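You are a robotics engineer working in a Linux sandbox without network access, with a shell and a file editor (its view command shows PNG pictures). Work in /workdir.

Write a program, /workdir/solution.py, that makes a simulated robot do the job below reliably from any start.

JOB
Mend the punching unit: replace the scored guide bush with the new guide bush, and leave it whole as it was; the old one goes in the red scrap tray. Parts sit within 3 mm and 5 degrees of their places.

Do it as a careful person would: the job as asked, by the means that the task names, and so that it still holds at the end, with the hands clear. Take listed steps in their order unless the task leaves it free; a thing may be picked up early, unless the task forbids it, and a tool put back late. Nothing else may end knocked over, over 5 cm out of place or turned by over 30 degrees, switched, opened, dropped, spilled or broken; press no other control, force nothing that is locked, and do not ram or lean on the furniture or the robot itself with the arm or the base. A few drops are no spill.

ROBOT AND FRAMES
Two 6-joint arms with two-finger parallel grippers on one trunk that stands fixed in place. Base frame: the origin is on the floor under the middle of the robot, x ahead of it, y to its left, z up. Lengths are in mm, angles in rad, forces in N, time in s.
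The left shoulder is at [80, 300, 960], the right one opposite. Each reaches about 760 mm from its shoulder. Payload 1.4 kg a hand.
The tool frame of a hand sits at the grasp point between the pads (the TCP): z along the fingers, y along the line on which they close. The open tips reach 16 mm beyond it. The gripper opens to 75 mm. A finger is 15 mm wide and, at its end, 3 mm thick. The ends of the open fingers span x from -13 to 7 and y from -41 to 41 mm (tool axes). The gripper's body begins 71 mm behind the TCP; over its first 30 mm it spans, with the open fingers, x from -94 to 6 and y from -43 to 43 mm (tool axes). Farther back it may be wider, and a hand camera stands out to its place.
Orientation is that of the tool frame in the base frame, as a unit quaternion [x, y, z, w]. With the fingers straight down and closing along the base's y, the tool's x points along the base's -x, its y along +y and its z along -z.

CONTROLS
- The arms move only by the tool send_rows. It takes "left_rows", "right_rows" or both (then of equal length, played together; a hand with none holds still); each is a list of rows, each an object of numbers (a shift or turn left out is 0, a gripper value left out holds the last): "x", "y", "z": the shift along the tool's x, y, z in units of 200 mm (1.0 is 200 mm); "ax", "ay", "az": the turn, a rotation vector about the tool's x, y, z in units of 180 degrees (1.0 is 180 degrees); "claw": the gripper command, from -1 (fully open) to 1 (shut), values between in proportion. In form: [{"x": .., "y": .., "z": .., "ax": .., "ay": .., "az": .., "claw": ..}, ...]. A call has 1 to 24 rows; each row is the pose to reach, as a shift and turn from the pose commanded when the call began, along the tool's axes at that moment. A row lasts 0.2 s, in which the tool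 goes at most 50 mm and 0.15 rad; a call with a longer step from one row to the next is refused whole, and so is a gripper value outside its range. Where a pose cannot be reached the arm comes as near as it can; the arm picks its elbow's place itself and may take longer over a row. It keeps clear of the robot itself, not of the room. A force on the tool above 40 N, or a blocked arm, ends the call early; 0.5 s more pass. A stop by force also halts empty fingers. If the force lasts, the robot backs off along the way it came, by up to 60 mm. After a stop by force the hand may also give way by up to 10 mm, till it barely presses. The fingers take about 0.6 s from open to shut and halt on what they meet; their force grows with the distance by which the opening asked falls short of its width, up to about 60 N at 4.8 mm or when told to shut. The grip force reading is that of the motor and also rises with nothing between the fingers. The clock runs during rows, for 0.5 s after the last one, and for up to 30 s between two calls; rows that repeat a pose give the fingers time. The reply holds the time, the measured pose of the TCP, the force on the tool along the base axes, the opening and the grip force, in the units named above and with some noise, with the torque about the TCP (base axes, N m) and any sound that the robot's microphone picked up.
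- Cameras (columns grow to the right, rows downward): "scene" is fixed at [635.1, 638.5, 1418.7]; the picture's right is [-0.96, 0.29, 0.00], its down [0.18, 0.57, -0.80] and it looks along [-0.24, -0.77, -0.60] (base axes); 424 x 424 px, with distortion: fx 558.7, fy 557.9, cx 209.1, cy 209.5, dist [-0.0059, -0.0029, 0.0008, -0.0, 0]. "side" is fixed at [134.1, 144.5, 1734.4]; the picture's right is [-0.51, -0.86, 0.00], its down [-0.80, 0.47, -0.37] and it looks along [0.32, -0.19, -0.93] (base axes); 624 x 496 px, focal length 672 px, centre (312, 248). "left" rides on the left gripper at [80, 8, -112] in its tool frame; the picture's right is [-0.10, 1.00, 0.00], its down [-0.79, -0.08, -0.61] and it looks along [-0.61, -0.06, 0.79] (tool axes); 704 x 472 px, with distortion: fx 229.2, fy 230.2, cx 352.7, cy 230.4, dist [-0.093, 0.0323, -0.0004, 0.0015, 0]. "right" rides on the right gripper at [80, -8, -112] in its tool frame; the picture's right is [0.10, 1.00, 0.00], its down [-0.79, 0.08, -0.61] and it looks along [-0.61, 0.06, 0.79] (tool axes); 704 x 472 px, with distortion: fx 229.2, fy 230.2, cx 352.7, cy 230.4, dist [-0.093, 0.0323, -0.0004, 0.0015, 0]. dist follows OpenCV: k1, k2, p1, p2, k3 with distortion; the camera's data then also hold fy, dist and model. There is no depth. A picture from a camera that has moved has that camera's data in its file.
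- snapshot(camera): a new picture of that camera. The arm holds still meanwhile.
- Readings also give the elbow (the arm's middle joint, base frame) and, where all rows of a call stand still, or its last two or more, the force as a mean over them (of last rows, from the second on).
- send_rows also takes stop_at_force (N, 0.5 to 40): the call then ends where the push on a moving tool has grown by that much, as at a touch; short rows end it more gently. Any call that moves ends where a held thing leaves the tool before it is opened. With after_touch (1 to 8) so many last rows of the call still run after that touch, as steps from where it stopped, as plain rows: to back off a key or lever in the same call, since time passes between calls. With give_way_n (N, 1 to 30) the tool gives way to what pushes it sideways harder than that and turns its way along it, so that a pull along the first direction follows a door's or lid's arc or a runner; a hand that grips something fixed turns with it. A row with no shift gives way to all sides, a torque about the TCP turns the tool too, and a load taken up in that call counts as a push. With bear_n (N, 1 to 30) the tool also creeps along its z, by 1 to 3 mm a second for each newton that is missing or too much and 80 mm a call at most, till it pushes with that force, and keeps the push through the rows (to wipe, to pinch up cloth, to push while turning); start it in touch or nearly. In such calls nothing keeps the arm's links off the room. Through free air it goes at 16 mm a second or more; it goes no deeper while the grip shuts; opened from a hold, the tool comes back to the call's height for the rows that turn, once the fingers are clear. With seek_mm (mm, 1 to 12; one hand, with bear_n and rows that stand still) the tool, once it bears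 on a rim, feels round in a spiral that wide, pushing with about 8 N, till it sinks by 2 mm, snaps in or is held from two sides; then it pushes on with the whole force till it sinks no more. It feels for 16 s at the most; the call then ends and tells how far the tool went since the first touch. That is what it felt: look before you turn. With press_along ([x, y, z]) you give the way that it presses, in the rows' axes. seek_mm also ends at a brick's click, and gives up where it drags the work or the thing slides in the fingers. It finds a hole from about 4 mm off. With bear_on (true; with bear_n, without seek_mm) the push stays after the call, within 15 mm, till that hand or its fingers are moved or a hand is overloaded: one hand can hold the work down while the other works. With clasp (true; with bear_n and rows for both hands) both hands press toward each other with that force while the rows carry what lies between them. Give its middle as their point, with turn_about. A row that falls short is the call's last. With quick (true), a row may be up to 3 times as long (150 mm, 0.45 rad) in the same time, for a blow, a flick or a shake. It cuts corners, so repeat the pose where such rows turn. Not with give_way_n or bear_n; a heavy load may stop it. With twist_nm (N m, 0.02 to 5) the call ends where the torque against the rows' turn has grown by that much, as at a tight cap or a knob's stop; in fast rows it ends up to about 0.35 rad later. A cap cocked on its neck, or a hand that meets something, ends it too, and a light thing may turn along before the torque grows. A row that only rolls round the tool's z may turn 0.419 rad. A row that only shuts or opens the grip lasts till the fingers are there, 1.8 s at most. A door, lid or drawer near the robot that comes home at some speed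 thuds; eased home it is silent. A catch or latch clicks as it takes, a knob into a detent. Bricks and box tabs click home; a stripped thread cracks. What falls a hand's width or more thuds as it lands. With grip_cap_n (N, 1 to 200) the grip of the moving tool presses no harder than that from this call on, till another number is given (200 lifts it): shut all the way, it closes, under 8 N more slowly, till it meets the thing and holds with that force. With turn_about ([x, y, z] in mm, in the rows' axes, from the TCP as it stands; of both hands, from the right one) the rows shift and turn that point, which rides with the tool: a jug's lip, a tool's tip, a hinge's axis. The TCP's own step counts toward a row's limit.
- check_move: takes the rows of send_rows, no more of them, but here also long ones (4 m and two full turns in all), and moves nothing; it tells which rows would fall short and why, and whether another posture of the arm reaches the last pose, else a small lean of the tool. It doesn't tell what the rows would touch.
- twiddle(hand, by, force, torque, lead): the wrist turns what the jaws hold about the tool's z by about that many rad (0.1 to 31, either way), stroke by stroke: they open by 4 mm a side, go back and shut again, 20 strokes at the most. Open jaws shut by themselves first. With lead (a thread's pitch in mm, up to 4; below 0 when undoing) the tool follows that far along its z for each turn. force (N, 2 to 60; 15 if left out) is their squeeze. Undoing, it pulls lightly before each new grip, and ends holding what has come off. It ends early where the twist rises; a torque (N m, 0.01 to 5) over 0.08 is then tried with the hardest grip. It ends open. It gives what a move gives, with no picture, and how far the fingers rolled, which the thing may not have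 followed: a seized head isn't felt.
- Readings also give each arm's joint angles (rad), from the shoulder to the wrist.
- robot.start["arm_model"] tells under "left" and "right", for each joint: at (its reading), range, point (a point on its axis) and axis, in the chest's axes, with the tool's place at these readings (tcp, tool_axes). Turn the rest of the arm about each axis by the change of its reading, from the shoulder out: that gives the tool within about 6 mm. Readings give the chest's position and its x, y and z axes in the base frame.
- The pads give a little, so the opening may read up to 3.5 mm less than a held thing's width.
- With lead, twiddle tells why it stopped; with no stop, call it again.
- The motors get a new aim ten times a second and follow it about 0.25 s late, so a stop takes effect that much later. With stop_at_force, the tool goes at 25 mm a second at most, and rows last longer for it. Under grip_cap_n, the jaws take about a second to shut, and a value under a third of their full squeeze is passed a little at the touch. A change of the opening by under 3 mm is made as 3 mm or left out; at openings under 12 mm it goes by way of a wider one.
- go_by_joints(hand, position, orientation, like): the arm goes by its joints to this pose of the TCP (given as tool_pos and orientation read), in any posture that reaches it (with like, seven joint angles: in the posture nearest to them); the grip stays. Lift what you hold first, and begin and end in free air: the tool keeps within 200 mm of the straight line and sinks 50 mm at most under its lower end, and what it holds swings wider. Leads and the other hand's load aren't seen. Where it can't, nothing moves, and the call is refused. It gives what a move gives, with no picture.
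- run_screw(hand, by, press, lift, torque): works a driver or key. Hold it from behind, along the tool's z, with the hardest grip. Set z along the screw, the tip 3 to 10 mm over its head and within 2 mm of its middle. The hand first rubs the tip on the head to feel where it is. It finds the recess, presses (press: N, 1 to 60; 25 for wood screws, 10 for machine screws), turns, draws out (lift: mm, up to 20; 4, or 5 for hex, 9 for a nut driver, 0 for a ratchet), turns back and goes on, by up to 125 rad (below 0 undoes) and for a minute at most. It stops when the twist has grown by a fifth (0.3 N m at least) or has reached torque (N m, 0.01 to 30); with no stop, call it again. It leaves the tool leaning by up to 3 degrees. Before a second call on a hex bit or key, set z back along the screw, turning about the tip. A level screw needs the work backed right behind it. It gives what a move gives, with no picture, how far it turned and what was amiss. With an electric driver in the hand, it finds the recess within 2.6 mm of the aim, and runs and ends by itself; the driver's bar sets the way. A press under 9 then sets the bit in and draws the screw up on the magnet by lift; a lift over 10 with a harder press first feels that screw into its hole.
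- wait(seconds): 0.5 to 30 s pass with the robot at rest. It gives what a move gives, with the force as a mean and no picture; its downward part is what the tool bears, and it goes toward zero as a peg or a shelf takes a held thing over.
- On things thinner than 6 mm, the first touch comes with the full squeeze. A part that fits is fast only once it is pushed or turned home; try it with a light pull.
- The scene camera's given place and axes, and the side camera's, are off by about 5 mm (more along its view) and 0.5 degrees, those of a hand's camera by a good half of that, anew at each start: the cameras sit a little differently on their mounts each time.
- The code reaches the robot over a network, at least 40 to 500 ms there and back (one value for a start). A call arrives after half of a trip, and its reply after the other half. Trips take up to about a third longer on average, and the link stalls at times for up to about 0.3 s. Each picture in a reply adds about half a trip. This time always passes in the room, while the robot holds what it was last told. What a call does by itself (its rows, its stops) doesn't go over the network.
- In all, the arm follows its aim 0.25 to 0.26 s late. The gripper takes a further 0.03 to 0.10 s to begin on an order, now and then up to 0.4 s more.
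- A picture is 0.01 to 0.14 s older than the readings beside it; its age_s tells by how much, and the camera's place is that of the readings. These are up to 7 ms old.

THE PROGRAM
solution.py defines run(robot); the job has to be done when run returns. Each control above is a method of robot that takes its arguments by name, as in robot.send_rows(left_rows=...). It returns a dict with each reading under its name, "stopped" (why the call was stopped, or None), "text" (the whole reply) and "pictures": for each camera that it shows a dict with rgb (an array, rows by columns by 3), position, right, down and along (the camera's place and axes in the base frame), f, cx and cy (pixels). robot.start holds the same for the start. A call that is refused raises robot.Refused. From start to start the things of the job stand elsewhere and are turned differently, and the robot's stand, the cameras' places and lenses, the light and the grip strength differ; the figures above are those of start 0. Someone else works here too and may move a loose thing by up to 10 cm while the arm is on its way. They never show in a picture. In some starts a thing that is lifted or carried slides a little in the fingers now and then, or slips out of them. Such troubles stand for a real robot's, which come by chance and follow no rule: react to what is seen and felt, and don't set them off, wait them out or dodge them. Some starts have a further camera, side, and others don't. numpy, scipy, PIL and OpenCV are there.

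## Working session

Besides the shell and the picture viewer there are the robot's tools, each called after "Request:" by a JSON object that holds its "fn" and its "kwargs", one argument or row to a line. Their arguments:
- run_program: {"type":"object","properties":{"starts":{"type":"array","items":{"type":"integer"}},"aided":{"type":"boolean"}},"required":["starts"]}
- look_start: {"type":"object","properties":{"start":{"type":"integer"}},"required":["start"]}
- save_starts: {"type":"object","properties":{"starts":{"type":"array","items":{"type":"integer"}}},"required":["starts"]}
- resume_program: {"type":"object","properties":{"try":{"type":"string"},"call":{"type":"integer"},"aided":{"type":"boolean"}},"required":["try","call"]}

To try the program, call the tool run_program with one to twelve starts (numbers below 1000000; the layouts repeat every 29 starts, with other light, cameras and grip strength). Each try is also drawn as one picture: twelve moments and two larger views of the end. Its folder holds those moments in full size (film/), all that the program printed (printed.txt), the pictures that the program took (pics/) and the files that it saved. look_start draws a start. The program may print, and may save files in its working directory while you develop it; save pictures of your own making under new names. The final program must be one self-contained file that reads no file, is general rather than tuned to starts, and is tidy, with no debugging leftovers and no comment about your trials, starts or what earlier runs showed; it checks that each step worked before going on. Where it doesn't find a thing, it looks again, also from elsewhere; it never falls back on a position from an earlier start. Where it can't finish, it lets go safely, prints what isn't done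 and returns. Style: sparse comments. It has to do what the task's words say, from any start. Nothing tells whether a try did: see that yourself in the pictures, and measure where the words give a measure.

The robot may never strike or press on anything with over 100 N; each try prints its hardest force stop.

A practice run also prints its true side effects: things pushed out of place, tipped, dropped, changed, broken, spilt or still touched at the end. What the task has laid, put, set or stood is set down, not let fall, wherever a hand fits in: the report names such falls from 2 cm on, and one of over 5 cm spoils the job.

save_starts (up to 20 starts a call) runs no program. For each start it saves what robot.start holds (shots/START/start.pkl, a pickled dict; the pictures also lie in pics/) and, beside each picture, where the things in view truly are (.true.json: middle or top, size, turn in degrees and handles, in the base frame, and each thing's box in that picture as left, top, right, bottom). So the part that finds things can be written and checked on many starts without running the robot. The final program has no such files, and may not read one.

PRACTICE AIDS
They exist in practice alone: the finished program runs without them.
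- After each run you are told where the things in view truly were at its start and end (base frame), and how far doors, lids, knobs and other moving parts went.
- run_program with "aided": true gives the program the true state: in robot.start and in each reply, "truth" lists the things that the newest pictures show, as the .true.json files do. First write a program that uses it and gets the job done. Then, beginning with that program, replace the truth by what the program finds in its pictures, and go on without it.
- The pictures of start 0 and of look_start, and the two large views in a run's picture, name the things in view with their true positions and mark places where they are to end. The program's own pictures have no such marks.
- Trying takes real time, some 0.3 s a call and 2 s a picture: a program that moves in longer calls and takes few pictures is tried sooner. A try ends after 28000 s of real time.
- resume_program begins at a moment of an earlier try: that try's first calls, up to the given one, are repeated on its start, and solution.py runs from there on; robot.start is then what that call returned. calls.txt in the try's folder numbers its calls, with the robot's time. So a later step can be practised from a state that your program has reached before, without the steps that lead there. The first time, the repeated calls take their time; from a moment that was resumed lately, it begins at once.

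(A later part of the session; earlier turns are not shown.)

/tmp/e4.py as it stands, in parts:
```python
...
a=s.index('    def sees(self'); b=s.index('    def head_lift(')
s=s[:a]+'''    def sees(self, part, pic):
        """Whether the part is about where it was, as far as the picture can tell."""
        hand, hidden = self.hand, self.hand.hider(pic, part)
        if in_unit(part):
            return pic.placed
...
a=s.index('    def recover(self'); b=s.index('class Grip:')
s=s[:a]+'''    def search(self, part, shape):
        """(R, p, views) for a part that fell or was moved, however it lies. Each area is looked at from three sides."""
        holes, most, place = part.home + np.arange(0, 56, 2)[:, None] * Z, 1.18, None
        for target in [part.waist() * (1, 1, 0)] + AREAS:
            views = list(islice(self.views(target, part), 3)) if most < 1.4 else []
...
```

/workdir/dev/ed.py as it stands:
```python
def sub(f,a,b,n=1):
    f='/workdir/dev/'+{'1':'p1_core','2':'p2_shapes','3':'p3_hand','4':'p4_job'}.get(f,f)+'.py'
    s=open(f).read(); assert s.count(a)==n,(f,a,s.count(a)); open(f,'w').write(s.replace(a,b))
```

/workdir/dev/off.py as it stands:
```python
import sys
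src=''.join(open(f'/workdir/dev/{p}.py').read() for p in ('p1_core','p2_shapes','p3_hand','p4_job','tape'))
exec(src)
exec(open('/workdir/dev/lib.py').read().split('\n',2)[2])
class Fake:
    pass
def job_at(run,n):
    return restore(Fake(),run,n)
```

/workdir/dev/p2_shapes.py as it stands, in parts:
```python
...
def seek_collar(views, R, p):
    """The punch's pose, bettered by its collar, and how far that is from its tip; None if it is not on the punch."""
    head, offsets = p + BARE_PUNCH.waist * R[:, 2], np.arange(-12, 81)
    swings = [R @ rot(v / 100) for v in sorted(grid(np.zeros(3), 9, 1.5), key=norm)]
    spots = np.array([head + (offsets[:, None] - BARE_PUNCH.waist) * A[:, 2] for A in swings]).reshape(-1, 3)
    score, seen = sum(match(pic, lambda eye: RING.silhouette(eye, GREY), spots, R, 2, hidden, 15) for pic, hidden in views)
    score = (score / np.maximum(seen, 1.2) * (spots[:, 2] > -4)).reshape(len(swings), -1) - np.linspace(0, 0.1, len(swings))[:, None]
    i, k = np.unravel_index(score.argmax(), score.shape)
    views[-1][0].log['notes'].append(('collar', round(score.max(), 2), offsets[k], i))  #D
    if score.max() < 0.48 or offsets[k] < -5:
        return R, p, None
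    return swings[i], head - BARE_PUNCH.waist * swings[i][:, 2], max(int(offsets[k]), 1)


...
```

```bash
cd /workdir; sed -n 1,400p dev/p4_job.py
```

```text
SEAT, SPIGOT, BORE, MOUTH = vec(0, 0, 44), vec(0, 0, 92), vec(0, 0, 46), vec(0, 0, 99)
# Places to put a part aside: on the frame, or on the bench before it.
SITES = [vec(0, y, TOP) for y in (105, 118, 80, 55)] + [vec(-80, y, 0) for y in (60, 0, 120)]
CLEARING = vec(-56, -15, 0)
OUTLOOKS = [vec(x, y, 0) for x, y in ((0, 0), (30, -150), (0, 150), (110, 50), (-80, -60), (0, -230), (0, 300))]
AREAS = [vec(x, y, 0) for x, y in ((-40, 50), (-20, -150), (-20, 230), (90, 50))]
# Where the pads meet the waist of a part that lies.
PAD = vec(-1, 0, 7)
WRIST = np.array([45 * R[0] + vec(x, 0, z) for x, z in ((-40, -166), (0, -240)) for R in yaws(45)])
# With the fingers pitched up farther than this, the camera looks over the frame.
STEEP = rad(62)
COMPASS = np.column_stack([R[0] for R in yaws(15)])


def grip_pose(shape, base, heading, pitch):
    R = lean(heading, pitch)
    x = 7 if shape is FLAT_COLLAR else 1 + 4 * np.sin(pitch)
    return base + Z * (shape.level + (7 - x) * np.sin(pitch)) - R @ vec(x, 0, 16), R


def in_unit(part):
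    return part.upright() and norm(part.p[:2]) < 3


def is_aside(part):
    return part.upright() and norm(part.p[:2]) > 45


def is_home(part):
    return norm(part.p - part.home) < 0.1


def before_nose(p):
    """Whether p is on the bench so near the frame's nose that the fingers can't get round a collar there."""
    return p[2] < 5 and abs(p[0]) < HALF + 20 and NOSE - 45 < p[1] < NOSE


class Finder:
    """Keeps track of where everything is."""

    def __init__(self, robot):
        self.frame, self.block, self.tray = Thing("frame", FRAME), Thing("tool block", BLOCK), Thing("scrap tray", TRAY)
        self.old, self.new = Thing("scored bush", OLD_BUSH, SEAT, DARK), Thing("new bush", NEW_BUSH, SEAT, YELLOW)
        self.spring, self.punch = Thing("spring", SPRING, SPIGOT, RED), Thing("punch", PUNCH, BORE, DARK + GREY)
        # The collar has a place of its own only while it is off the punch.
        self.collar = Thing("collar", RING, SPIGOT + SPRING.high * Z, GREY)
        self.things = [self.frame, self.block, self.tray, self.old, self.new, self.spring, self.punch, self.collar]
        self.frame.p, self.old.p, self.spring.p, self.punch.p = np.zeros(3), SEAT, SPIGOT, BORE
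        self.hands = [Hand(robot, side, self.things) for side in ("left", "right")]
        # After a failure, grips are chosen with more caution and varied by chance.
        self.hand, self.failures, self.chance = None, 0, np.random.default_rng(0)
        robot.job = self  #D

    def others(self, part):
        return [thing for thing in self.things if thing is not part and thing.p is not None]

    def ground(self, P, part, margin=0):
        """The height of whatever lies under each point, the part itself left out."""
        return np.max([(thing.aside(P) < margin) * (TRAY_FLOOR if thing is self.tray else thing.top())
                       for thing in self.others(part)], 0)

    def find_unit(self):
        for pitch, swing in ((25, 0), (40, 0), (25, 25), (25, -25), (10, 0)):
            sightings = []
            for hand in [self.hand] if self.hand else self.hands:
                hand.stand_by(rad(swing), rad(pitch))
            for hand in [self.hand] if self.hand else self.hands:
                pic = hand.snapshot()
                hand.place(pic, np.zeros(10))
                hand.note(pic, 'lookout')  #D
                fit = seek_unit(pic, lambda P: behind_hand(pic.eye, (P - pic.tcp) @ pic.axes, hand.gap))
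                if fit:
                    middle = pic.on_level(pic.project(fit.p + fit.R @ (60 * Z)), BENCH + 60)[0]
                    sightings.append((fit.count * fit.share, bearing(fit.R[:, 0]), *middle[:2], BENCH))
            if sightings:
                place = vec(*max(sightings)[1:])
                self.hand = self.hand or min(self.hands, key=lambda hand: norm(hand.shoulder - place[1:]))
                self.hand.settle(place)
                return
        raise Trouble("the punching unit was not found")

    def view(self, target, short=140, height=290, swing=0):
        hand = self.hand
        heading = hand.heading(target) + rad(swing)
        short = min(short, norm(hand.outward(target)) - 200)
        hand.travel(target * (1, 1, 0) + turn(heading) @ vec(-short, 0, height), lean(heading, rad(15)))
        return hand.look()

    def look(self):
        """A look; if the frame should be in sight and isn't, it is sought from higher up and then all over the bench."""
        hand = self.hand
        pic = hand.look()
        if not pic.placed and self.frame.aside(pic.tcp) < 25 and pitch_of(pic.axes) < STEEP:
            pose = hand.planned()
            if not self.view(np.zeros(3)).placed:
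                self.find_unit()
                self.view(np.zeros(3))
            hand.travel(*pose)
            pic = hand.look()
        return pic

    def spot(self, thing, pic, reach=15, centre=None):
        fit = seek(pic, thing, thing.p if centre is None else centre, reach, self.hand.hider(pic, thing))
        if fit:
            sight = unit(fit.p - pic.t)
            # A nearly level view tells little about distance.
            guessed = sight * (1, 1, 0) * (sight @ (fit.p - thing.p)) if centre is None and sight[2] > -0.33 else 0
            thing.R, thing.p = fit.R, fit.p - guessed
        return fit is not None

    def find(self, *things):
        """Looks from one place after another until all these things are seen standing on the bench."""
        targets, missing = [thing.p for thing in things if thing.p is not None], list(things)
        for target in targets + OUTLOOKS:
            with suppress(Missed):
                pic = self.view(target)
                if pic.placed:
                    missing = [thing for thing in missing if not self.spot(thing, pic, 320, vec(0, 120 if thing is self.tray else -40, 0))]
            if not missing:
                return
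        raise Trouble("not found: " + ", ".join(thing.name for thing in missing))

    def sees(self, part, pic):
        """Whether the part is about where it was, as far as the picture can tell."""
        hand, hidden = self.hand, self.hand.hider(pic, part)
        if in_unit(part):
            return pic.placed
        if pic.placed and (self.spot(part, pic, 15 if part.p[2] < 1 else 6) or hidden(part.hull()).mean() > 0.6):
            return True
        # With little of the frame in sight, the part's size tells how high the hand is.
        fit = seek(pic, part, part.p, 15, hidden, 5)
        if fit:
            pic.log['notes'].append(('height', round(fit.share, 2), fit.p - part.p))  #D
            hand.state[2] -= 0.7 * (fit.p[2] - part.p[2]) * (abs(fit.p[2] - part.p[2]) > 2.5)
            hand.place(pic, hand.state)
        return self.spot(part, pic)

    def head_lift(self, pic):
        """How far the punch's head stands above its collar."""
        punch = self.punch
        return slid(pic, HEAD, punch.R, punch.p + 90 * punch.R[:, 2], (-2, 22))

    def check(self, part):
        """Makes sure that the part has stayed as it was left."""
        pic = self.hand.look()
        if in_unit(part):
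            there = abs(self.head_lift(pic) if part is self.punch else slid(pic, part.shape, I3, part.p, (-8, 20), self.hand.hider(pic, part))) < 2.5
        else:
            there = self.spot(part, pic, 6)
        if not there:
            raise Astray(f"the {part.name} has not stayed in its place")

    def views(self, target, part):
        for swing, short in ((0, 40), (-55, 40), (55, 40), (25, 110), (-25, 110), (-85, 70), (85, 70)):
            with suppress(Missed):
                pic = self.view(target, short, 190, swing)
                if pic.placed:
                    yield pic, self.hand.hider(pic, part)

    def search(self, part, shape):
        """(R, p, views) for a part that fell or was moved, however it lies. Each area is looked at from three sides."""
        holes, most, place = part.home + np.arange(0, 56, 2)[:, None] * Z, 1.18, None
        for target in [part.waist() * (1, 1, 0)] + AREAS:
            views = list(islice(self.views(target, part), 3)) if most < 1.4 else []
            if views:
                merit, R, p = seek_fallen(views, shape, part.hue, target, lambda P: self.ground(P, part, -2), holes)
                if part is self.punch and seek_collar(views, R, p)[2]:
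                    merit += 0.2
                if merit > most:
                    most, place = merit, (R, p, views)
        if place is None:
            raise Trouble(f"the {part.name} was not found again")
        return place

    def recover(self, part):
        if part is self.punch:
            self.recover_punch()
            LOG.append(('found', part.name, part.p - (85 - 5) * Z * (part.shape.waist == 5), part.R[:, 2], part.shape.waist))  #D
            return
        R, p, views = self.search(part, part.whole)
        if part is self.spring:
            # Its ends look alike; what topples points away from where it stood.
            away = unit((p + 17 * R[:, 2] - part.waist()) * (1, 1, 0))
            if R[:, 2] @ (part.R[:, 2] + away / 2 + 2 * abs(R[2, 2]) * Z) < 0:
                R, p = R @ rot(X * np.pi), p + SPRING.high * R[:, 2]
        if R[2, 2] > 0.99:
            pic, R, level = views[-1][0], I3, self.ground(p, part, -2)
            if norm(p - part.home) < 3:
                p = part.home
            elif norm(p[:2]) > 10 and abs(p[2] - level) < 9:
                p = pic.on_level(pic.project(p), level)[0]
        part.R, part.p = R, p
        LOG.append(('found', part.name, p, R[:, 2], part.shape.waist))  #D

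    def recover_punch(self):
        punch, collar = self.punch, self.collar
        last, collar.p = punch.p if collar.p is None else collar.p, None
        R, p, views = self.search(punch, BARE_PUNCH)
        punch.shape, (punch.R, punch.p, offset) = BARE_PUNCH, seek_collar(views, R, p)
        level = self.ground(punch.p, punch, -2)
        seat = punch.p + (level - punch.p[2]) * punch.R[:, 2]
        punch.whole = BARE_PUNCH if offset is None or punch.upright() and before_nose(seat) else PUNCH
        if not punch.upright():
            punch.shape = BARE_PUNCH if offset is None else punch_shape(offset)
            if punch.waist()[2] < punch.shape.radius + 8:
                pic, waist = views[-1][0], punch.waist()
                punch.p = punch.p + pic.on_level(pic.project(waist), punch.shape.radius)[0] - waist
        elif punch.whole is PUNCH and norm(punch.p - BORE) < 4:
            punch.shape, punch.R, punch.p = PUNCH, I3, BORE
        elif punch.whole is PUNCH:
            punch.shape, punch.R, punch.p = COLLAR if level > punch.p[2] + 15 else FLAT_COLLAR, I3, vec(*seat[:2], level)
        if offset is None:
            tip, punch.p, collar.p = punch.p, None, last
            self.recover(collar)
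            punch.p = tip
        elif punch.whole is BARE_PUNCH:
            punch.p = collar.p = seat * (1, 1, 0)


class Grip:
    """A way to take a part: across its axis at a distance from its foot, or else by its two ends."""

    def __init__(self, part, heading, pitch, at=None, width=None):
        self.part, self.heading, self.pitch = part, heading, pitch
        self.at, self.width = at or part.shape.waist, width or 2 * part.shape.radius
        self.by_ends = width == part.shape.high
        self.opening = self.width + (22 if part.upright() else 16)

    def pose(self):
        part = self.part
        if part.upright():
            return grip_pose(part.shape, part.base(), self.heading, self.pitch)
        way = np.cross(part.R[:, 2], Z) if self.by_ends else part.R[:, 2]
        R = lean(bearing(way * (way @ turn(self.heading)[:, 0])), self.pitch)
        return part.p + self.at * part.R[:, 2] - R @ PAD, R


class Handler(Finder):
    """Grips, carries and sets down the parts."""

    def overhang(self, P):
        """How far the points stand out beyond the arm and the things on the bench, where there may be a wall."""
        free = [(thing.hull() @ COMPASS).max(0) + (65 if thing.home is None else 15) for thing in self.others(None)]
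        free.append(100 - self.hand.outward(np.zeros(3)) @ COMPASS)
        return max(0, ((P @ COMPASS).max(0) - np.max(free, 0)).max())

    def strain(self, part, p, R, lift, opening):
        """The cost of a pose for the open hand: little room round it, or no reach there or higher up."""
        if not (self.hand.reaches(p, R) and self.hand.reaches(p + lift * Z, R)):
            return 1000
        P = hand_points(opening) @ R.T + p
        low = P[:, 2].min()
        room = min([15, low + 10] + [thing.gap_to(P).min() for thing in self.others(part) if thing.top() > low + 1])
        blind = unit(vec(0, 40, 50) - p - R @ self.hand.cam_t) @ R @ self.hand.cam_R[:, 2] < 0.5
        caution = 0.03 * self.overhang(np.vstack([P, WRIST @ R.T + p])) ** 2 + 15 * blind + self.chance.uniform(0, 12)
        return 0.3 * (15 - room) ** 2 + 20 * max(0, 1 - room) + self.failures * caution

    def unseen(self, part, P, p, R):
        """The share of the part's points that other things hide from the hand in this pose."""
        return np.any([thing.hides(p + R @ self.hand.cam_t + 10 * Z, P) for thing in self.others(part)], 0).mean()

    def best_way(self, part, shape, base, lift, pitch):
        """(cost, heading) for holding the part upright at base."""
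        ways = []
        for swing in range(-60, 61, 15):
            heading = self.hand.heading(base) + rad(swing)
            p, R = grip_pose(shape, base, heading, pitch)
            edges = shape.rims[::6, :3] + base
            hidden = self.unseen(part, edges[edges[:, 2] > p[2] - 45], p, R)
            ways.append((self.strain(part, p, R, lift, 2 * shape.radius + 22) + 0.15 * abs(swing) + 25 * hidden, heading))
        return min(ways)

    def free_sites(self, part, radius):
        return [site for site in SITES if self.ground(site, part, radius + 4) < site[2] + 1]

    def free_site(self, part):
        return (self.free_sites(part, part.shape.radius) + SITES)[0]

    def close_in(self, grip):
        """Brings the open fingers down round the part, by sight. A miss that repeats is allowed for."""
        hand, part, axes = self.hand, grip.part, turn(grip.heading)
        miss, drift, held_up, trim = Z, np.zeros(3), 0, hand.trim
        for k in range(5):
            R = grip.pose()[1]
            if miss[2] > 0 or norm(miss[:2] / (2.2, 2.8)) > 1:
                hand.move(grip.pose()[0] + drift + 14 * Z, R)
                if not self.sees(part, hand.look()):
                    raise Astray(f"the {part.name} is not where it was")
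                hand.move(grip.pose()[0] + drift + 9 * Z, R)
            hand.descend(grip.pose()[0] + drift, R)
            pic = hand.look()
            self.sees(part, pic)
            miss = (grip.pose()[0] - pic.tcp) @ axes
            LOG.append(('miss', part.name, k, miss))  #D
            if miss[2] < -4.5:
                held_up, hand.trim = held_up + 1, trim
            if held_up > 1 or norm(miss / ((2.4, 3, 2.2) if part.upright() else (3, 4, 4))) < 1:
                break
            if k:
                drift = np.clip(drift + 0.7 * axes @ miss, (-5, -5, 0), (5, 5, 0))
        if norm(miss / ((3.5, 4, 3) if part.upright() else (6, 6, 9))) > 1:
            raise Missed(f"the fingers did not get round the {part.name}")

    def grasp(self, grip):
        hand, part, planned = self.hand, grip.part, grip.part.p
        hand.travel(*grip.pose(), grip.opening)
        if not self.sees(part, self.look()):
            raise Astray(f"the {part.name} is not where it was")
        if norm(part.p - planned) > 12:
            raise Missed(f"the {part.name} has moved")
        self.close_in(grip)
        hand.jaws(0)
        if abs(hand.gap + 1 - grip.width) > 2.5:
            hand.jaws(grip.opening)
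            raise Astray(f"the {part.name} could not be gripped")
        # The jaws centre the part and square it up.
        pic = hand.look()
        middle, axis = (part.p + grip.at * part.R[:, 2] - pic.tcp) @ pic.axes * (1, 0, 1), part.R[:, 2] @ pic.axes
        part.in_R = rot(-X * np.pi / 2 * np.sign(axis[1]) if grip.by_ends else Y * np.arctan2(axis[0], axis[2]))
        part.in_p = middle - (part.whole.waist - part.shape.waist + grip.at) * part.in_R[:, 2]
        part.shape, part.width, hand.held = part.whole, hand.gap, part
        hand.place(pic, hand.state)

    def pick(self, part, goal, lift, liked):
        """Grips a standing part with a lean that also suits the goal."""
        if self.hand.held:
            return
        plans = []
        # Only a steep grip keeps the gripper clear of a punch that stands full height in its collar.
        for pitch in rad((45, 48) if part.shape is FLAT_COLLAR else np.arange(10, 46, 4)):
            cost, heading = self.best_way(part, part.shape, part.base(), lift, pitch)
            cost += self.best_way(part, part.whole, goal, lift if goal[2] > 10 or part is self.punch else 5, pitch)[0]
            plans.append((cost + 0.4 * abs(np.degrees(pitch) - liked), heading, pitch))
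        LOG.append(('plan', part.name, min(plans)))  #D
        self.grasp(Grip(part, *min(plans)[1:]))

    def way_to(self, base, lift):
        part = self.hand.held
        return self.best_way(part, part.shape, base, lift, self.hand.upright_pitch())[1]

    def watch(self):
        """A look that also finds how the held part sits in the fingers."""
        hand, part = self.hand, self.hand.held
        pic = self.look() if hand.foot()[2] > self.ground(hand.foot(), part) + 15 else hand.look()
        hidden = hand.hider(pic, part)
        fit = fit_pose(pic, part.shape.outline, part.R, part.p, spread((2, 2, 0.1), (0.5, 0.5, 0.01)), None, hidden)
        pic.log['notes'].append(('held', round(fit.share, 2), fit.count, (fit.p - part.p).round(1), np.degrees(fit.x[3:]).round(1)))  #D
        fit.R = part.R
        if fit.share < 0.66 or norm(fit.p - part.p) > 2.4:
            other = seek_slid(pic, part, hidden)
            pic.log['notes'].append(('slid', round(other.share, 2), other.count, (other.p - part.p).round(1), np.degrees(rotvec(other.R @ part.R.T)).round(1)))  #D
            fit = other if other.share > fit.share - 0.02 else fit
        if fit.share > 0.6:
            part.in_R, part.in_p = pic.axes.T @ fit.R, pic.axes.T @ (fit.p - pic.tcp)
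            hand.place(pic, hand.state)
        return pic

    def carry(self, base, heading, gain=0.5):
        hand = self.hand
        R = hand.eased(*hand.carry_pose(base, heading))
        hand.move(base - R @ hand.held.in_p, R, gain=gain)

    def lift(self):
        """Draws the held part straight up until it is clear of what it stood in."""
        hand = self.hand
        base, heading = hand.foot(), heading_of(hand.planned()[1])
        height = max(self.ground(base, hand.held, 8) + 17, base[2] + 5)
        for z in np.linspace(base[2], height, int((height - base[2]) / 30) + 2)[1:]:
            self.carry(vec(*base[:2], z), heading)
        self.watch()

    def bring(self, base, heading, holder=None):
        """Carries the part to 12 mm above base, which is given from the holder's place if there is one."""
        hand = self.hand
        for _ in range(3):
            hand.travel(*hand.carry_pose(base + (holder.p if holder else 0), heading))
            pic = self.watch()
            if holder and not self.spot(holder, pic):
                (self.recover if holder is self.collar else self.find)(holder)
                continue
            goal = base + (holder.p if holder else 0)
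            self.carry(goal + 16 * Z, heading)
            self.carry(goal + 12 * Z, heading)
            return goal
        raise Trouble(f"the {holder.name} was lost from sight")

    def set_down(self, p, R):
        """Lowers the hand to about this pose, until the part bears on what is under it, and lets go."""
        hand = self.hand
        hand.move(p + 4 * Z, R)
        for _ in range(8):
            z = hand.pose()[0][2]
            hand.bear(vec(*p[:2], z), R, -2.2 * Z, 3)
            if hand.pose()[0][2] > z - 0.8 and z < p[2] + 3:
                break
        self.release()

    def stand(self, base, heading):
```

```bash
cd /workdir; sed -n 400,760p dev/p4_job.py
```

```text
    def stand(self, base, heading):
        part = self.hand.held
        self.set_down(*self.hand.carry_pose(base, heading))
        part.R, part.p = I3, vec(*part.p[:2], base[2])

    def release(self):
        hand, part = self.hand, self.hand.held
        hand.look()
        hand.relax()
        hand.held = None
        hand.jaws(min(part.width + 23, 75))

    def put_aside(self, site):
        heading = self.way_to(site, 40)
        self.stand(self.bring(site, heading), heading)

    def park(self, part, site):
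        self.pick(part, site, 35, 20)
        self.lift()
        self.put_aside(site)

    def fallen_grips(self, part):
        """Yields the grips on a part that lies or leans, each with a cost and the way (1, -1 or 0) that its axis runs."""
        shape, axis = part.shape, part.R[:, 2]
        for way, pitch in product((1, -1), rad(np.arange(-45, 64, 6))):
            heading, cost = bearing(way * axis), 40 * (pitch - 0.25) ** 2
            yield Grip(part, heading, pitch), cost, way
            if part.home is SEAT and lean(heading, pitch)[:, 2] @ axis > 0.2:
                yield Grip(part, heading, pitch, 10, 24), cost + 20, way
            if part is not self.punch and abs(axis[2]) < 0.25:
                yield Grip(part, heading + np.pi / 2, pitch, shape.high / 2, shape.high), cost + 30, 0

    def prospect(self, part, site, towards):
        """What it would cost to stand the part up if it lay at the site with this bearing in degrees."""
        grips = ((0, -27), (0, -9), (180, 51))[:1 if part is self.punch else 3]
        turns = [lean(rad(towards + back), rad(pitch)) for back, pitch in grips]
        return min([300] + [self.strain(part, site + part.shape.radius * Z - R @ PAD, R, 30, 52) for R in turns])

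    def pick_fallen(self, part, ends):
        """Grips a fallen part so that the hand can put it at one of the ends (site, tilt, cost); gives that site and the tool's axes."""
        hand, plans = self.hand, []
        prospect = cache(lambda site, towards: self.prospect(part, vec(*site), towards))
        for grip, first, way in self.fallen_grips(part):
            first += self.strain(part, *grip.pose(), 30, grip.opening) + 60 * self.unseen(part, part.hull(), *grip.pose())
            swung = (grip.heading - hand.heading(part.p) + np.pi) % (2 * np.pi) - np.pi
            for (site, tilt, cost), swing in product(ends, rad(np.arange(-105, 106, 15))):
                end, heading = grip.pitch + way * (np.arccos(part.R[2, 2]) - tilt), hand.heading(site) + swing
                # A hanging punch can only be seen, and so be threaded, with the camera under the hand and above the tip.
                suits = way > 0 and end < STEEP if part is self.punch and not tilt else way or tilt == part.whole.lying
                if suits and first < 1000 and -1.1 < end < 1.6 and abs(swing - swung) < 2.6:
                    towards = round(np.degrees(bearing(part.R[:, 2]) + heading - grip.heading) / 15) * 15 % 360
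                    cost += prospect(tuple(site), towards) if tilt > 1 and part is not self.old else 8 * abs(swing)
                    plans.append((first + cost + 12 * end ** 2 + 5 * abs(swing - swung), grip, site, tilt, lean(heading, end)))
        best = 900, None
        for cost, grip, site, tilt, R in sorted(plans, key=lambda plan: plan[0]):
            if cost < best[0]:
                at = part.whole.waist - part.shape.waist + grip.at
                p = site + Z * ((at * Z - part.whole.hull) @ rot(Y * tilt)[2]).max() - R @ PAD
                cost += self.strain(part, p, R, 105 if part is self.punch and not tilt else 30, grip.opening)
                best = (cost, (grip, site, R)) if cost < best[0] else best
        if best[1] is None:
            raise Trouble(f"the {part.name} lies where it can't be gripped")
        grip, site, R = best[1]
        LOG.append(('turn', part.name, round(best[0]), grip.at, grip.width, round(np.degrees(grip.heading - hand.heading(part.p))), round(np.degrees(grip.pitch)), site, round(np.degrees(bearing(np.cross(R[:, 1], Z)) - hand.heading(site))), round(np.degrees(np.arctan2(-R[2, 0], -R[2, 2])))))  #D
        self.grasp(grip)
        return site, R

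    def lay(self, site, R):
        """Sets the held part down over the site with the tool turned to R, and sees how it has come to rest."""
        hand, part = self.hand, self.hand.held

        def pose():
            hull = (part.shape.hull @ part.in_R.T + part.in_p) @ R.T
            return site - vec(*hull.mean(0)[:2], hull[:, 2].min()), R

        if pitch_of(R) > STEEP:
            with suppress(Missed):
                hand.travel(pose()[0] - 45 * turn(heading_of(R)) @ X, lean(heading_of(R), STEEP - 0.1))
                hand.look()
        hand.travel(*pose())
        self.watch()
        hand.move(pose()[0] + 12 * Z, R)
        hand.look()
        self.set_down(*pose())
        hand.rise(part.shape.high)
        self.recover(part)


class Job(Handler):
    def __init__(self, robot):
        super().__init__(robot)
        self.steps = {"take out the punch and its collar": (self.punch, self.park_punch, self.is_parked),
                      "take off the spring": (self.spring, self.park_spring, is_aside),
                      "put the scored bush in the scrap tray": (self.old, self.scrap_old, self.is_scrapped),
                      "fit the new bush": (self.new, self.fit_new, is_home),
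                      "put back the spring": (self.spring, self.refit_spring, is_home),
                      "put back the punch and its collar": (self.punch, self.refit_punch, is_home)}

    def is_parked(self, punch):
        safe = punch.shape is COLLAR or punch.whole is PUNCH and not punch.upright()
        return safe and self.frame.aside(punch.waist()) > 30

    def is_scrapped(self, part):
        return self.tray.aside(part.waist()) < -8 and part.waist()[2] < 55

    def rub(self, mouth, heading, depth, firming):
        """Slides the part lightly to and fro on the rim, along the jaws' line where the grip is stiff, until it is in by depth."""
        hand, axes = self.hand, turn(heading)
        self.carry(mouth + 6 * Z, heading)
        self.watch()
        for height in (4, 2, 0):
            self.carry(mouth + height * Z, heading, 0.5 if height else 0)
        hand.bear(*hand.carry_pose(mouth, heading), -1.8 * Z, 2)
        strokes, outward = {1: 1.5, -1: 1.5}, 0.0
        for k in range(44):
            out, _, z = (hand.foot() - mouth) @ axes
            LOG.append(('rub', k, (hand.foot() - mouth) @ axes))  #D
            if z < -depth or abs(out) > 7:
                break
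            way, sunk = (-1) ** k, max(0, -z - depth + 2.2)
            lane = 0 if sunk else -(1.2 + k / 12) * np.sin(0.4 * k)
            outward = 0.7 * outward if sunk else np.clip(outward + 0.1 * (lane - out), -1.2, 1.2)
            force = axes @ vec(outward + 0.12 * lane, way * strokes[way], -1.8 - 0.8 * sunk - min(firming * k, 4))
            hand.bear(*hand.carry_pose(mouth + z * Z, heading), force)
            swing = way * (hand.foot() - mouth) @ axes[:, 1]
            strokes[way] = np.clip(strokes[way] + np.clip(0.16 * (4 - swing), -1, 0.5), 0.5, 3.5)
        return z < 1.8 - depth

    def wring(self, height, angle, pace, force, most):
        """Twists the part to and fro in the seat under a growing pull or push until its foot is at this height."""
        hand, way = self.hand, np.sign(force)
        heading, force, heights = heading_of(hand.planned()[1]), abs(force), []
        for k in range(80):
            z = hand.foot()[2]
            LOG.append(('wring', k, hand.foot(), force))  #D
            heights.append(way * z)
            if way * (z - height) > 0 or k > 30 and heights[-1] < heights[-16] + 1:
                break
            hand.bear(*hand.carry_pose(z * Z, heading + rad(angle) * (-1) ** k), way * force * Z, 6)
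            force = np.clip(force + np.clip(0.6 * (pace - way * (hand.foot()[2] - z)), -4, 1.5), 3, most)
            if k % 4 == 3:
                hand.look()
        return way * (z - height) > 0

    def insert(self, part, mouth, depth, firming):
        hand = self.hand
        self.pick(part, part.home, 50, 18)
        heading = self.way_to(part.home, 50)
        entered = in_unit(part) and part.p[2] < mouth[2] - depth
        # A steep grip gets one try; then the part is put aside, where it can be gripped better.
        for out in (0, -2, 2, -1) if hand.upright_pitch() < rad(31) else (0,):
            if not entered:
                hand.relax()
                self.lift()
                self.bring(mouth, heading)
                entered = self.rub(mouth + turn(heading) @ X * out, heading, depth, firming)
        if not entered:
            hand.relax()
            self.lift()
            self.put_aside(self.free_site(part))
            raise Missed(f"the {part.name} would not go in")
        home = self.wring(part.home[2] + 1.5, 8, 3, -4, 24)
        hand.bear(*hand.carry_pose(part.home, heading), -14 * Z)
        self.release()
        part.R, part.p = I3, part.home
        if not home:
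            raise Astray(f"the {part.name} would not go home")

    def thread(self, mouth, heading, holder=None):
        """Dips the hanging punch at one spot after another until its tip enters the hole."""
        hand, punch = self.hand, self.punch
        for k in range(4 if holder else 14):
            spot = mouth + turn(2.4 * k) @ X * 0.6 * np.sqrt(k)
            self.carry(spot + 8 * Z, heading, 0.25)
            self.carry(spot + 6 * Z, heading)
            pic = self.watch() if holder else hand.look()
            if holder and self.spot(holder, pic, 4):
                shift = (holder.p - mouth) * (1, 1, 0)
                spot, mouth = spot + shift, mouth + shift
            for height in (4, 2, 0, -2, -7):
                self.carry(spot + height * Z, heading, 0.5 if height > 0 else 0)
            if punch.whole is BARE_PUNCH:
                if hand.foot()[2] < mouth[2] - 4:
                    return True
            elif self.tip_depth(mouth) > 1.8:
                self.carry(vec(*punch.p[:2], mouth[2] - 15), heading, 0)
                if self.tip_depth(mouth) > 6:
                    return True
            self.carry(spot + 12 * Z, heading, 0.25)
        return False

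    def tip_depth(self, mouth):
        lift = self.head_lift(self.hand.look())
        return mouth[2] - self.punch.p[2] - lift

    def lower_collar(self, base, heading):
        hand = self.hand
        for z in np.linspace(hand.foot()[2], base[2] + 8, 4)[1:]:
            self.carry(vec(*base[:2], z), heading, 0.3)
        hand.look()
        self.stand(base, heading)

    def park_punch(self):
        punch, block = self.punch, self.block
        self.pick(punch, block.p - 50 * Z, 105, 20)
        self.lift()
        for _ in range(5):
            heading = self.way_to(block.p - 50 * Z, 105)
            if self.thread(self.bring(BLOCK.high * Z, heading, block), heading, block):
                self.lower_collar(block.p - 50 * Z, heading)
                punch.shape, punch.p = COLLAR, block.p + BLOCK.high * Z
                return
        raise Trouble("the punch would not go into the tool block")

    def park_spring(self):
        self.park(self.spring, self.free_site(self.spring))

    def scrap_old(self):
        hand, old, tray = self.hand, self.old, self.tray
        inward = tray.R.T @ turn(hand.heading(tray.p)) @ -X
        spot = tray.R @ np.clip(60 * inward, (-30, -18, 0), (30, 18, 0)) + TRAY_FLOOR * Z
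        self.pick(old, tray.p + spot, 60, 14)
        if in_unit(old) and not self.wring(TOP + 2, 19, 1.5, 5, 14):
            self.release()
            raise Astray("the scored bush would not come out")
        hand.relax()
        self.lift()
        heading = self.way_to(tray.p + spot, 5)
        self.stand(self.bring(spot, heading, tray), heading)

    def fit_new(self):
        self.insert(self.new, TOP * Z, 7, 0)

    def refit_spring(self):
        self.insert(self.spring, MOUTH, 4, 0.2)

    def refit_punch(self):
        self.pick(self.punch, BORE, 105, 20)
        self.lift()
        hand, heading, top = self.hand, self.way_to(BORE, 105), self.spring.top()
        for _ in range(4):
            self.bring(top * Z, heading)
            self.watch()
            hand.descend(*hand.carry_pose((top + 2) * Z, heading))
            self.carry(MOUTH + 14 * Z, heading)
            if self.thread(MOUTH, heading):
                self.lower_collar(BORE, heading)
                self.punch.p = BORE
                return
            self.lift()
        raise Trouble("the punch would not go into the bush")

    def rejoin(self):
        """Puts the bare punch's tip in the collar, and draws the collar with it to where the fingers can get at it."""
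        hand, punch, collar, new = self.hand, self.punch, self.collar, self.new
        route = [collar.p]
        if before_nose(collar.p):
            route += [vec(-50, collar.p[1], 0), CLEARING]
            if not hand.held and new.upright() and norm(new.p - CLEARING + 20 * X) < 65:
                self.park(new, max(self.free_sites(new, 18), key=lambda site: site[1] - site[2]))
        apart = norm(punch.p - collar.p) > 8
        self.pick(punch, collar.p, 90, 20)
        heading = heading_of(hand.planned()[1])
        if apart:
            self.lift()
            heading = self.way_to(collar.p, 90)
            if not any(self.thread(self.bring(RING.high * Z, heading, collar), heading, collar) for _ in range(4)):
                raise Trouble("the punch would not go into its collar")
        route[0], collar.p = hand.foot() * (1, 1, 0), None
        for a, b in zip(route, route[1:]):
            for spot in np.linspace(a, b, int(norm(b - a) / 20) + 2):
                self.carry(spot + 3 * Z, heading)
                hand.look()
        self.stand(route[-1], heading)
        punch.shape, punch.whole = FLAT_COLLAR, PUNCH

    def raise_fallen(self, part):
        """Stands up a part that lies, or else lays it down where that can be done. The scored bush may lie in the tray."""
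        shape = part.whole
        ends = [(site, shape.lying, 200) for site in self.free_sites(part, shape.high * 0.8) if site[2] == 0]
        if part is self.old:
            self.find(self.tray)
            ends = [(self.tray.p + TRAY_FLOOR * Z, tilt, cost) for tilt, cost in ((0, 0), (shape.lying, 0), (2, 60))]
        elif part is self.punch:
            ends.append((BORE if shape is PUNCH else self.collar.p, 0, 0))
        else:
            ends += [(site, rad(tilt), 2 * tilt) for site in self.free_sites(part, shape.radius) for tilt in (0, 8)]
        site, R = self.pick_fallen(part, ends)
        if part is self.punch and site is ends[-1][0]:
            self.hand.travel(*self.hand.carry_pose(vec(-60, part.p[1] / 4, 0), heading_of(R)))
            self.watch()
        else:
            self.lay(site, R)

    def see_to(self, part, step, done):
        """Repeats a step, and finds and picks up the part if it went astray, until it is seen where it belongs."""
        for attempt in range(12):
            self.failures = min(attempt, 3)
            upright = part.R[2, 2] > 0.8 if self.hand.held else part.upright()
            try:
                if upright and part.whole is BARE_PUNCH:
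                    self.rejoin()
                elif upright:
                    step()
                    self.check(part)
                elif self.hand.held:
                    self.lay(vec(*part.waist()[:2], self.ground(part.waist(), part, -2)), self.hand.planned()[1])
                else:
                    self.raise_fallen(part)
            except (Missed, Astray) as failure:
                LOG.append(('astray', str(failure)))  #D
                if isinstance(failure, Astray):
                    self.recover(part)
            if done(part) and not self.hand.held:
                return
        raise Trouble(f"the {part.name} could not be put in its place")

    def let_go(self):
        """Sets down what is still held and takes the hand clear."""
        hand = self.hand
        with suppress(Trouble):
            if hand and hand.held:
                hand.relax()
                self.lift()
                part, hole = hand.held, self.block.p + self.block.R @ X * WIDE_HOLE
                self.put_aside(hole + Z * (-50 if part.whole is PUNCH else 6) if part is self.punch else self.free_site(part))
        with suppress(Trouble):
            if hand:
                hand.held = None
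                hand.jaws(min(hand.gap + 20, 75))
                hand.rise(60)

    def work(self):
        self.find_unit()
        self.find(self.new, self.block, self.tray)
        for name, (part, step, done) in list(self.steps.items()):
            try:
                self.see_to(part, step, done)
                del self.steps[name]
            except Trouble as trouble:
                # The unit can still be mended if the scored bush is lost once it is out.
                if part is not self.old or in_unit(part):
                    raise
                print("Trouble:", trouble)
                self.let_go()
        self.view(np.zeros(3))


def run(robot):
    robot = Tape(robot)  #D
    job = Job(robot)
    try:
        job.work()
    except (Trouble, robot.Refused) as trouble:
        print("Trouble:", trouble)
        job.let_go()
    finally:  #D
        pickle.dump(LOG, open('log.pkl', 'wb')); robot.save()  #D
    if job.steps:
        print("Not done:", "; ".join(job.steps))
```

```bash
cd /workdir; cat dev/pr.py; cat dev/pc.py dev/pc0.py; cat dev/build.py; sed -n 52,112p dev/p2_shapes.py
```

```text
# offline: first three placed views after each punch drop -> recover_punch
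exec(open('/workdir/dev/off.py').read())
import time
for run in sys.argv[1:]:
    call=0; T={}; vs=None
    for l in load(run):
        call+=l[0] in('send','look')
        if l[0]=='drop' and l[1]=='punch': vs=[]
        if l[0]=='look':
            T=truth(l,T); d=l[4]
            if vs is not None and l[1]=='views' and d.get('placed',d['share']>.62):
                vs.append(l)
                if len(vs)==3:
                    job=job_at(run,call-1); job.hand.gap=d['gap']; views=[]
                    for v in vs:
                        pic=picture(v); pic.log=dict(notes=[]); views.append((pic,job.hand.hider(pic,job.punch)))
                    t=time.time(); part=job.punch; tr=toW(T,'headed punch')[0]
                    m,R,p=seek_fallen(views,BARE_PUNCH,part.hue,part.waist()*(1,1,0),lambda P:job.ground(P,part,-2),part.home+np.arange(0,56,2)[:,None]*Z)
                    R,p,off=seek_collar(views,R,p)
                    print(run,f'{time.time()-t:.0f}s merit {m:.2f} tilt {np.degrees(np.arccos(R[2,2])):.0f} T{T["headed punch"].get("tilt")} off {off} err',p+52*R[:,2]-tr,'tip',p,flush=True); vs=None
exec(open('/workdir/dev/pc0.py').read())
out={}
for run,_ in CASES[int(sys.argv[1])::2]:
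    vs=getcase(run)
    for gi,g in enumerate((vs[:3],vs[3:6])):
        if not g: continue
        c=dict(vs=[v[0] for v in g],part='punch'); F,part,views,target=setup(c); T=g[-1][1]; tr=toW(T,'headed punch')[0]
        t=time.time(); m,R,p=seek_fallen(views,BARE_PUNCH,DARK+GREY,target,lambda P:F.ground(P,part,-2),part.home+np.arange(0,56,2)[:,None]*Z)
        N=[n for v in views for n in v[0].log['notes'] if n[0]=='any']
        b=lambda N: max([(round(n[2]+n[3],2),n[2],n[3]) for n in N],default='')
        out[run,gi]=(m,R,p,c,T); R,p,_=seek_collar(views,R,p); ct=(toW(T,'spring collar')[0]-p)
        print(run[2:],gi,int(np.abs(tr-target)[:2].max()),round(m,2),round(np.degrees(np.arccos(R[2,2]))),T['headed punch'].get('tilt'),'err',(p+52*R[:,2]-tr).round(),'good',b([n for n in N if norm(n[4]-tr)<9]),'bad',b([n for n in N if norm(n[4]-tr)>=9]),views[-1][0].log['notes'][-1][1:],round(ct@R[:,2]-5) if norm(np.cross(ct,R[:,2]))<12 else None,flush=True)
pickle.dump(out,open('/tmp/pc%s.pkl'%sys.argv[1],'wb'))
exec(open('/workdir/dev/sf.py').read().split("if __name__")[0])
CASES=[('035_start%d'%s,None) for s in (1,2,5,6,7,12,13,20)]+[('036_start41',None),('034_start14',None),('041_start7',None),('037_start12',None),('037_start6',None),('037_start7',None),('042_start13',None)]
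def getcase(run):
    L=load(run); T={}; vs=[]; on=False; k=-1
    for l in L:
        if l[0]=='drop' and l[1]=='punch': on=True
        if l[0]=='look':
            T=truth(l,T); k+=1; on=on or run=='041_start7' and k>22 or run=='042_start13'
            if on and l[1] in('views','recover') and l[4]['share']>.62: vs.append((l,dict(T)))
    return vs
import sys,re
parts=['p1_core','p2_shapes','p3_hand','p4_job']
if sys.argv[1]!='final': parts=parts+['tape']+sys.argv[2:]
s=''.join(open(f'/workdir/dev/{p}.py').read() for p in parts)
if sys.argv[1]=='final':
    s=''.join(l for l in s.splitlines(True) if not l.rstrip().endswith('#D'))
    s=re.sub(r'\n{4,}','\n\n\n',s)
open('/workdir/solution.py','w').write(s); compile(s,'solution.py','exec'); print(len(s.splitlines()),'lines')
                              + [circle(z, r, DARK) for z, r in bores])
        self.hoops = np.vstack([circle(z, r, tinted, inward=inward)[::3] for low, high, r, tinted in self.tinted
                                for z, inward in ((low, Z), (high, -Z))])
        self.hull = np.array([r * R[0] + z * Z for low, high, r, _ in steps
                              for z in np.linspace(low, high, 2 + int((high - low) / 20)) for R in yaws(45)])

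    def hides(self, eye, P, grow=-0.1):
        return np.any([behind_cylinder(eye, P, low - grow, high + grow, r + grow) for low, high, r, _ in self.steps], 0)

    def aside(self, P, R):
        axis = R[:2, 2]
        s = np.clip(P[..., :2] @ axis / (axis @ axis + 1e-9), 0, self.high)
        return norm(P[..., :2] - s[..., None] * axis) - self.radius

    def outline(self, eye):
        out = np.vstack([self.rims, *flanks(eye, self.drawn)])
        return out[~self.hides(eye, out[:, :3])]

    def silhouette(self, eye, hue):
        out = np.vstack([self.hoops, *flanks(eye, self.tinted, 4.5)])
        out[:, 9:12] = np.where(out[:, 9:12], hue, GREY)
        P = out[:, :3]
        return out[~self.hides(eye, P, -0.3) & ~self.hides(2 * P - eye, P, -0.3) & (np.abs(out[:, 3:6] @ unit(eye)) < 0.87)]


class Box:
    """An upright box standing on z = 0, with further marks on its top."""

    def __init__(self, x, y, high, colour=ANY, top=()):
        self.hull = np.array([(x[0], y[0], 0), (x[1], y[1], high)], float)
        self.high, self.colour, self.top = high, colour, list(top)

    def hides(self, eye, P, grow=-0.1):
        return behind_box(eye, P, self.hull[0] - grow, self.hull[1] + grow)

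    def aside(self, P, R):
        d = np.maximum(self.hull[0] - P @ R, P @ R - self.hull[1])[..., :2]
        return norm(np.maximum(d, 0)) + np.minimum(d.max(-1), 0)

    def outline(self, eye):
        (x0, y0, _), (x1, y1, h) = self.hull
        ring = [vec(x0, y0, 0), vec(x1, y0, 0), vec(x1, y1, 0), vec(x0, y1, 0)]
        sides = [(a, b, np.cross(Z, unit(b - a))) for a, b in zip(ring, ring[1:] + ring[:1])]
        facing = [(eye - a) @ inward < 0 for a, _, inward in sides]
        out = list(self.top)
        for i, (a, b, inward) in enumerate(sides):
            out.append(line(a + h * Z, b + h * Z, inward, ANY if facing[i] else self.colour))
            if facing[i]:
                out.append(line(a, b, Z, self.colour))
            if facing[i] != facing[i - 1]:
                out.append(line(a, a + h * Z, b - a if facing[i] else inward, self.colour))
        return np.vstack(out)


class Thing:
    """A shape and its place; p is None while the place is unknown. A part has its home in the unit."""

    def __init__(self, name, shape, home=None, hue=None):
        self.name, self.shape, self.whole, self.home, self.hue = name, shape, shape, home, hue
        self.R, self.p = I3, None
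```

```bash
cd /workdir; python3 - <<'E'
exec(open('dev/ed.py').read())
sub('2',"if score.max() < 0.48 or offsets[k] < -5:","if score.max() < 0.48 or offsets[k] < -5 - 4 * (R[2, 2] > 0.9):")
E
python3 dev/build.py dev; (python3 dev/pr.py 035_start12 035_start13 035_start7 053_start127 > /tmp/a.txt 2>&1 &) ; python3 dev/pr.py 053_start128 053_start131 053_start126 053_start129 049_start100 ; sleep 20; cat /tmp/a.txt
```

```text
1828 lines
053_start128 35s merit 1.61 tilt 3 T0 off 3 err [0.7 0.9 0.3] tip [ 15.3 -70.9  30.3]
053_start128 29s merit 0.77 tilt 0 T19 off None err [ 5.8 42.3 48. ] tip [ 0.5  1.7 46. ]
053_start131 26s merit 0.66 tilt 18 T82 off 1 err [-27.6 212.4 118.6] tip [-10.3 -10.6  81.1]
053_start126 25s merit 1.87 tilt 1 T0 off 78 err [-0.3 -0.2  0.1] tip [ 0.  -0.  46.1]
053_start126 22s merit 1.46 tilt 1 T0 off 3 err [-0.7  3.8 -0.5] tip [  3.9 -71.   29.5]
053_start129 34s merit 1.54 tilt 67 T82 off 77 err [-0.3  8.3 -5. ] tip [  53.7 -245.3  -13. ]
049_start100 24s merit 1.49 tilt 8 T9 off 3 err [-0.3  1.  -1.1] tip [  5.3 -81.2  29.4]
035_start12 28s merit 1.26 tilt 14 T14 off 1 err [0.8 0.7 2.2] tip [ 10.8 -51.4   2.8]
035_start13 26s merit 1.22 tilt 10 T11 off 2 err [0.9 2.2 0.2] tip [  2.  -49.8   1. ]
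035_start7 27s merit 1.25 tilt 7 T8 off 1 err [ 1.6  0.9 -1.5] tip [  4.3 -46.2  -1.1]
053_start127 30s merit 1.24 tilt 8 T8 off 3 err [ 1.9 -0.8 -2.6] tip [ -0.3  -5.7 124. ]
```

```bash
cd /workdir; python3 dev/build.py final; cat > dev/lint.py <<'E'
import ast,re,collections
s=open('/workdir/solution.py').read(); t=ast.parse(s)
names=collections.Counter(re.findall(r'[A-Za-z_]\w*',s))
for n in ast.walk(t):
    if isinstance(n,(ast.FunctionDef,ast.ClassDef)) and names[n.name]<2: print('unused def',n.name)
    if isinstance(n,ast.alias) and names[(n.asname or n.name)]<2: print('unused import',n.name)
    if isinstance(n,ast.Name) and isinstance(n.ctx,ast.Store) and names[n.id]<2 and n.id!='_': print('unused name',n.id,n.lineno)
loads=collections.Counter(n.attr for n in ast.walk(t) if isinstance(n,ast.Attribute) and isinstance(n.ctx,ast.Load))
for n in ast.walk(t):
    if isinstance(n,ast.Attribute) and isinstance(n.ctx,ast.Store) and not loads[n.attr]: print('attr never read',n.attr,n.lineno)
    if isinstance(n,ast.FunctionDef):
        st={m.id for m in ast.walk(n) if isinstance(m,ast.Name) and isinstance(m.ctx,ast.Store)}|{a.arg for a in n.args.args}
        ld={m.id for m in ast.walk(n) if isinstance(m,ast.Name) and isinstance(m.ctx,ast.Load)}
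        for x in st-ld-{'_','self'}: print('local never read',n.name,x)
print('longest',sorted((len(l) for l in s.splitlines()),reverse=True)[:10], 'over120',sum(len(l)>120 for l in s.splitlines()),'comments',sum(l.strip().startswith('#') for l in s.splitlines()))
E
python3 dev/lint.py; python3 -m pyflakes solution.py 2>&1 | head
```

```text
1749 lines
unused def run
longest [149, 140, 139, 139, 138, 138, 137, 136, 134, 133] over120 39 comments 19
python3.13: No module named pyflakes
```

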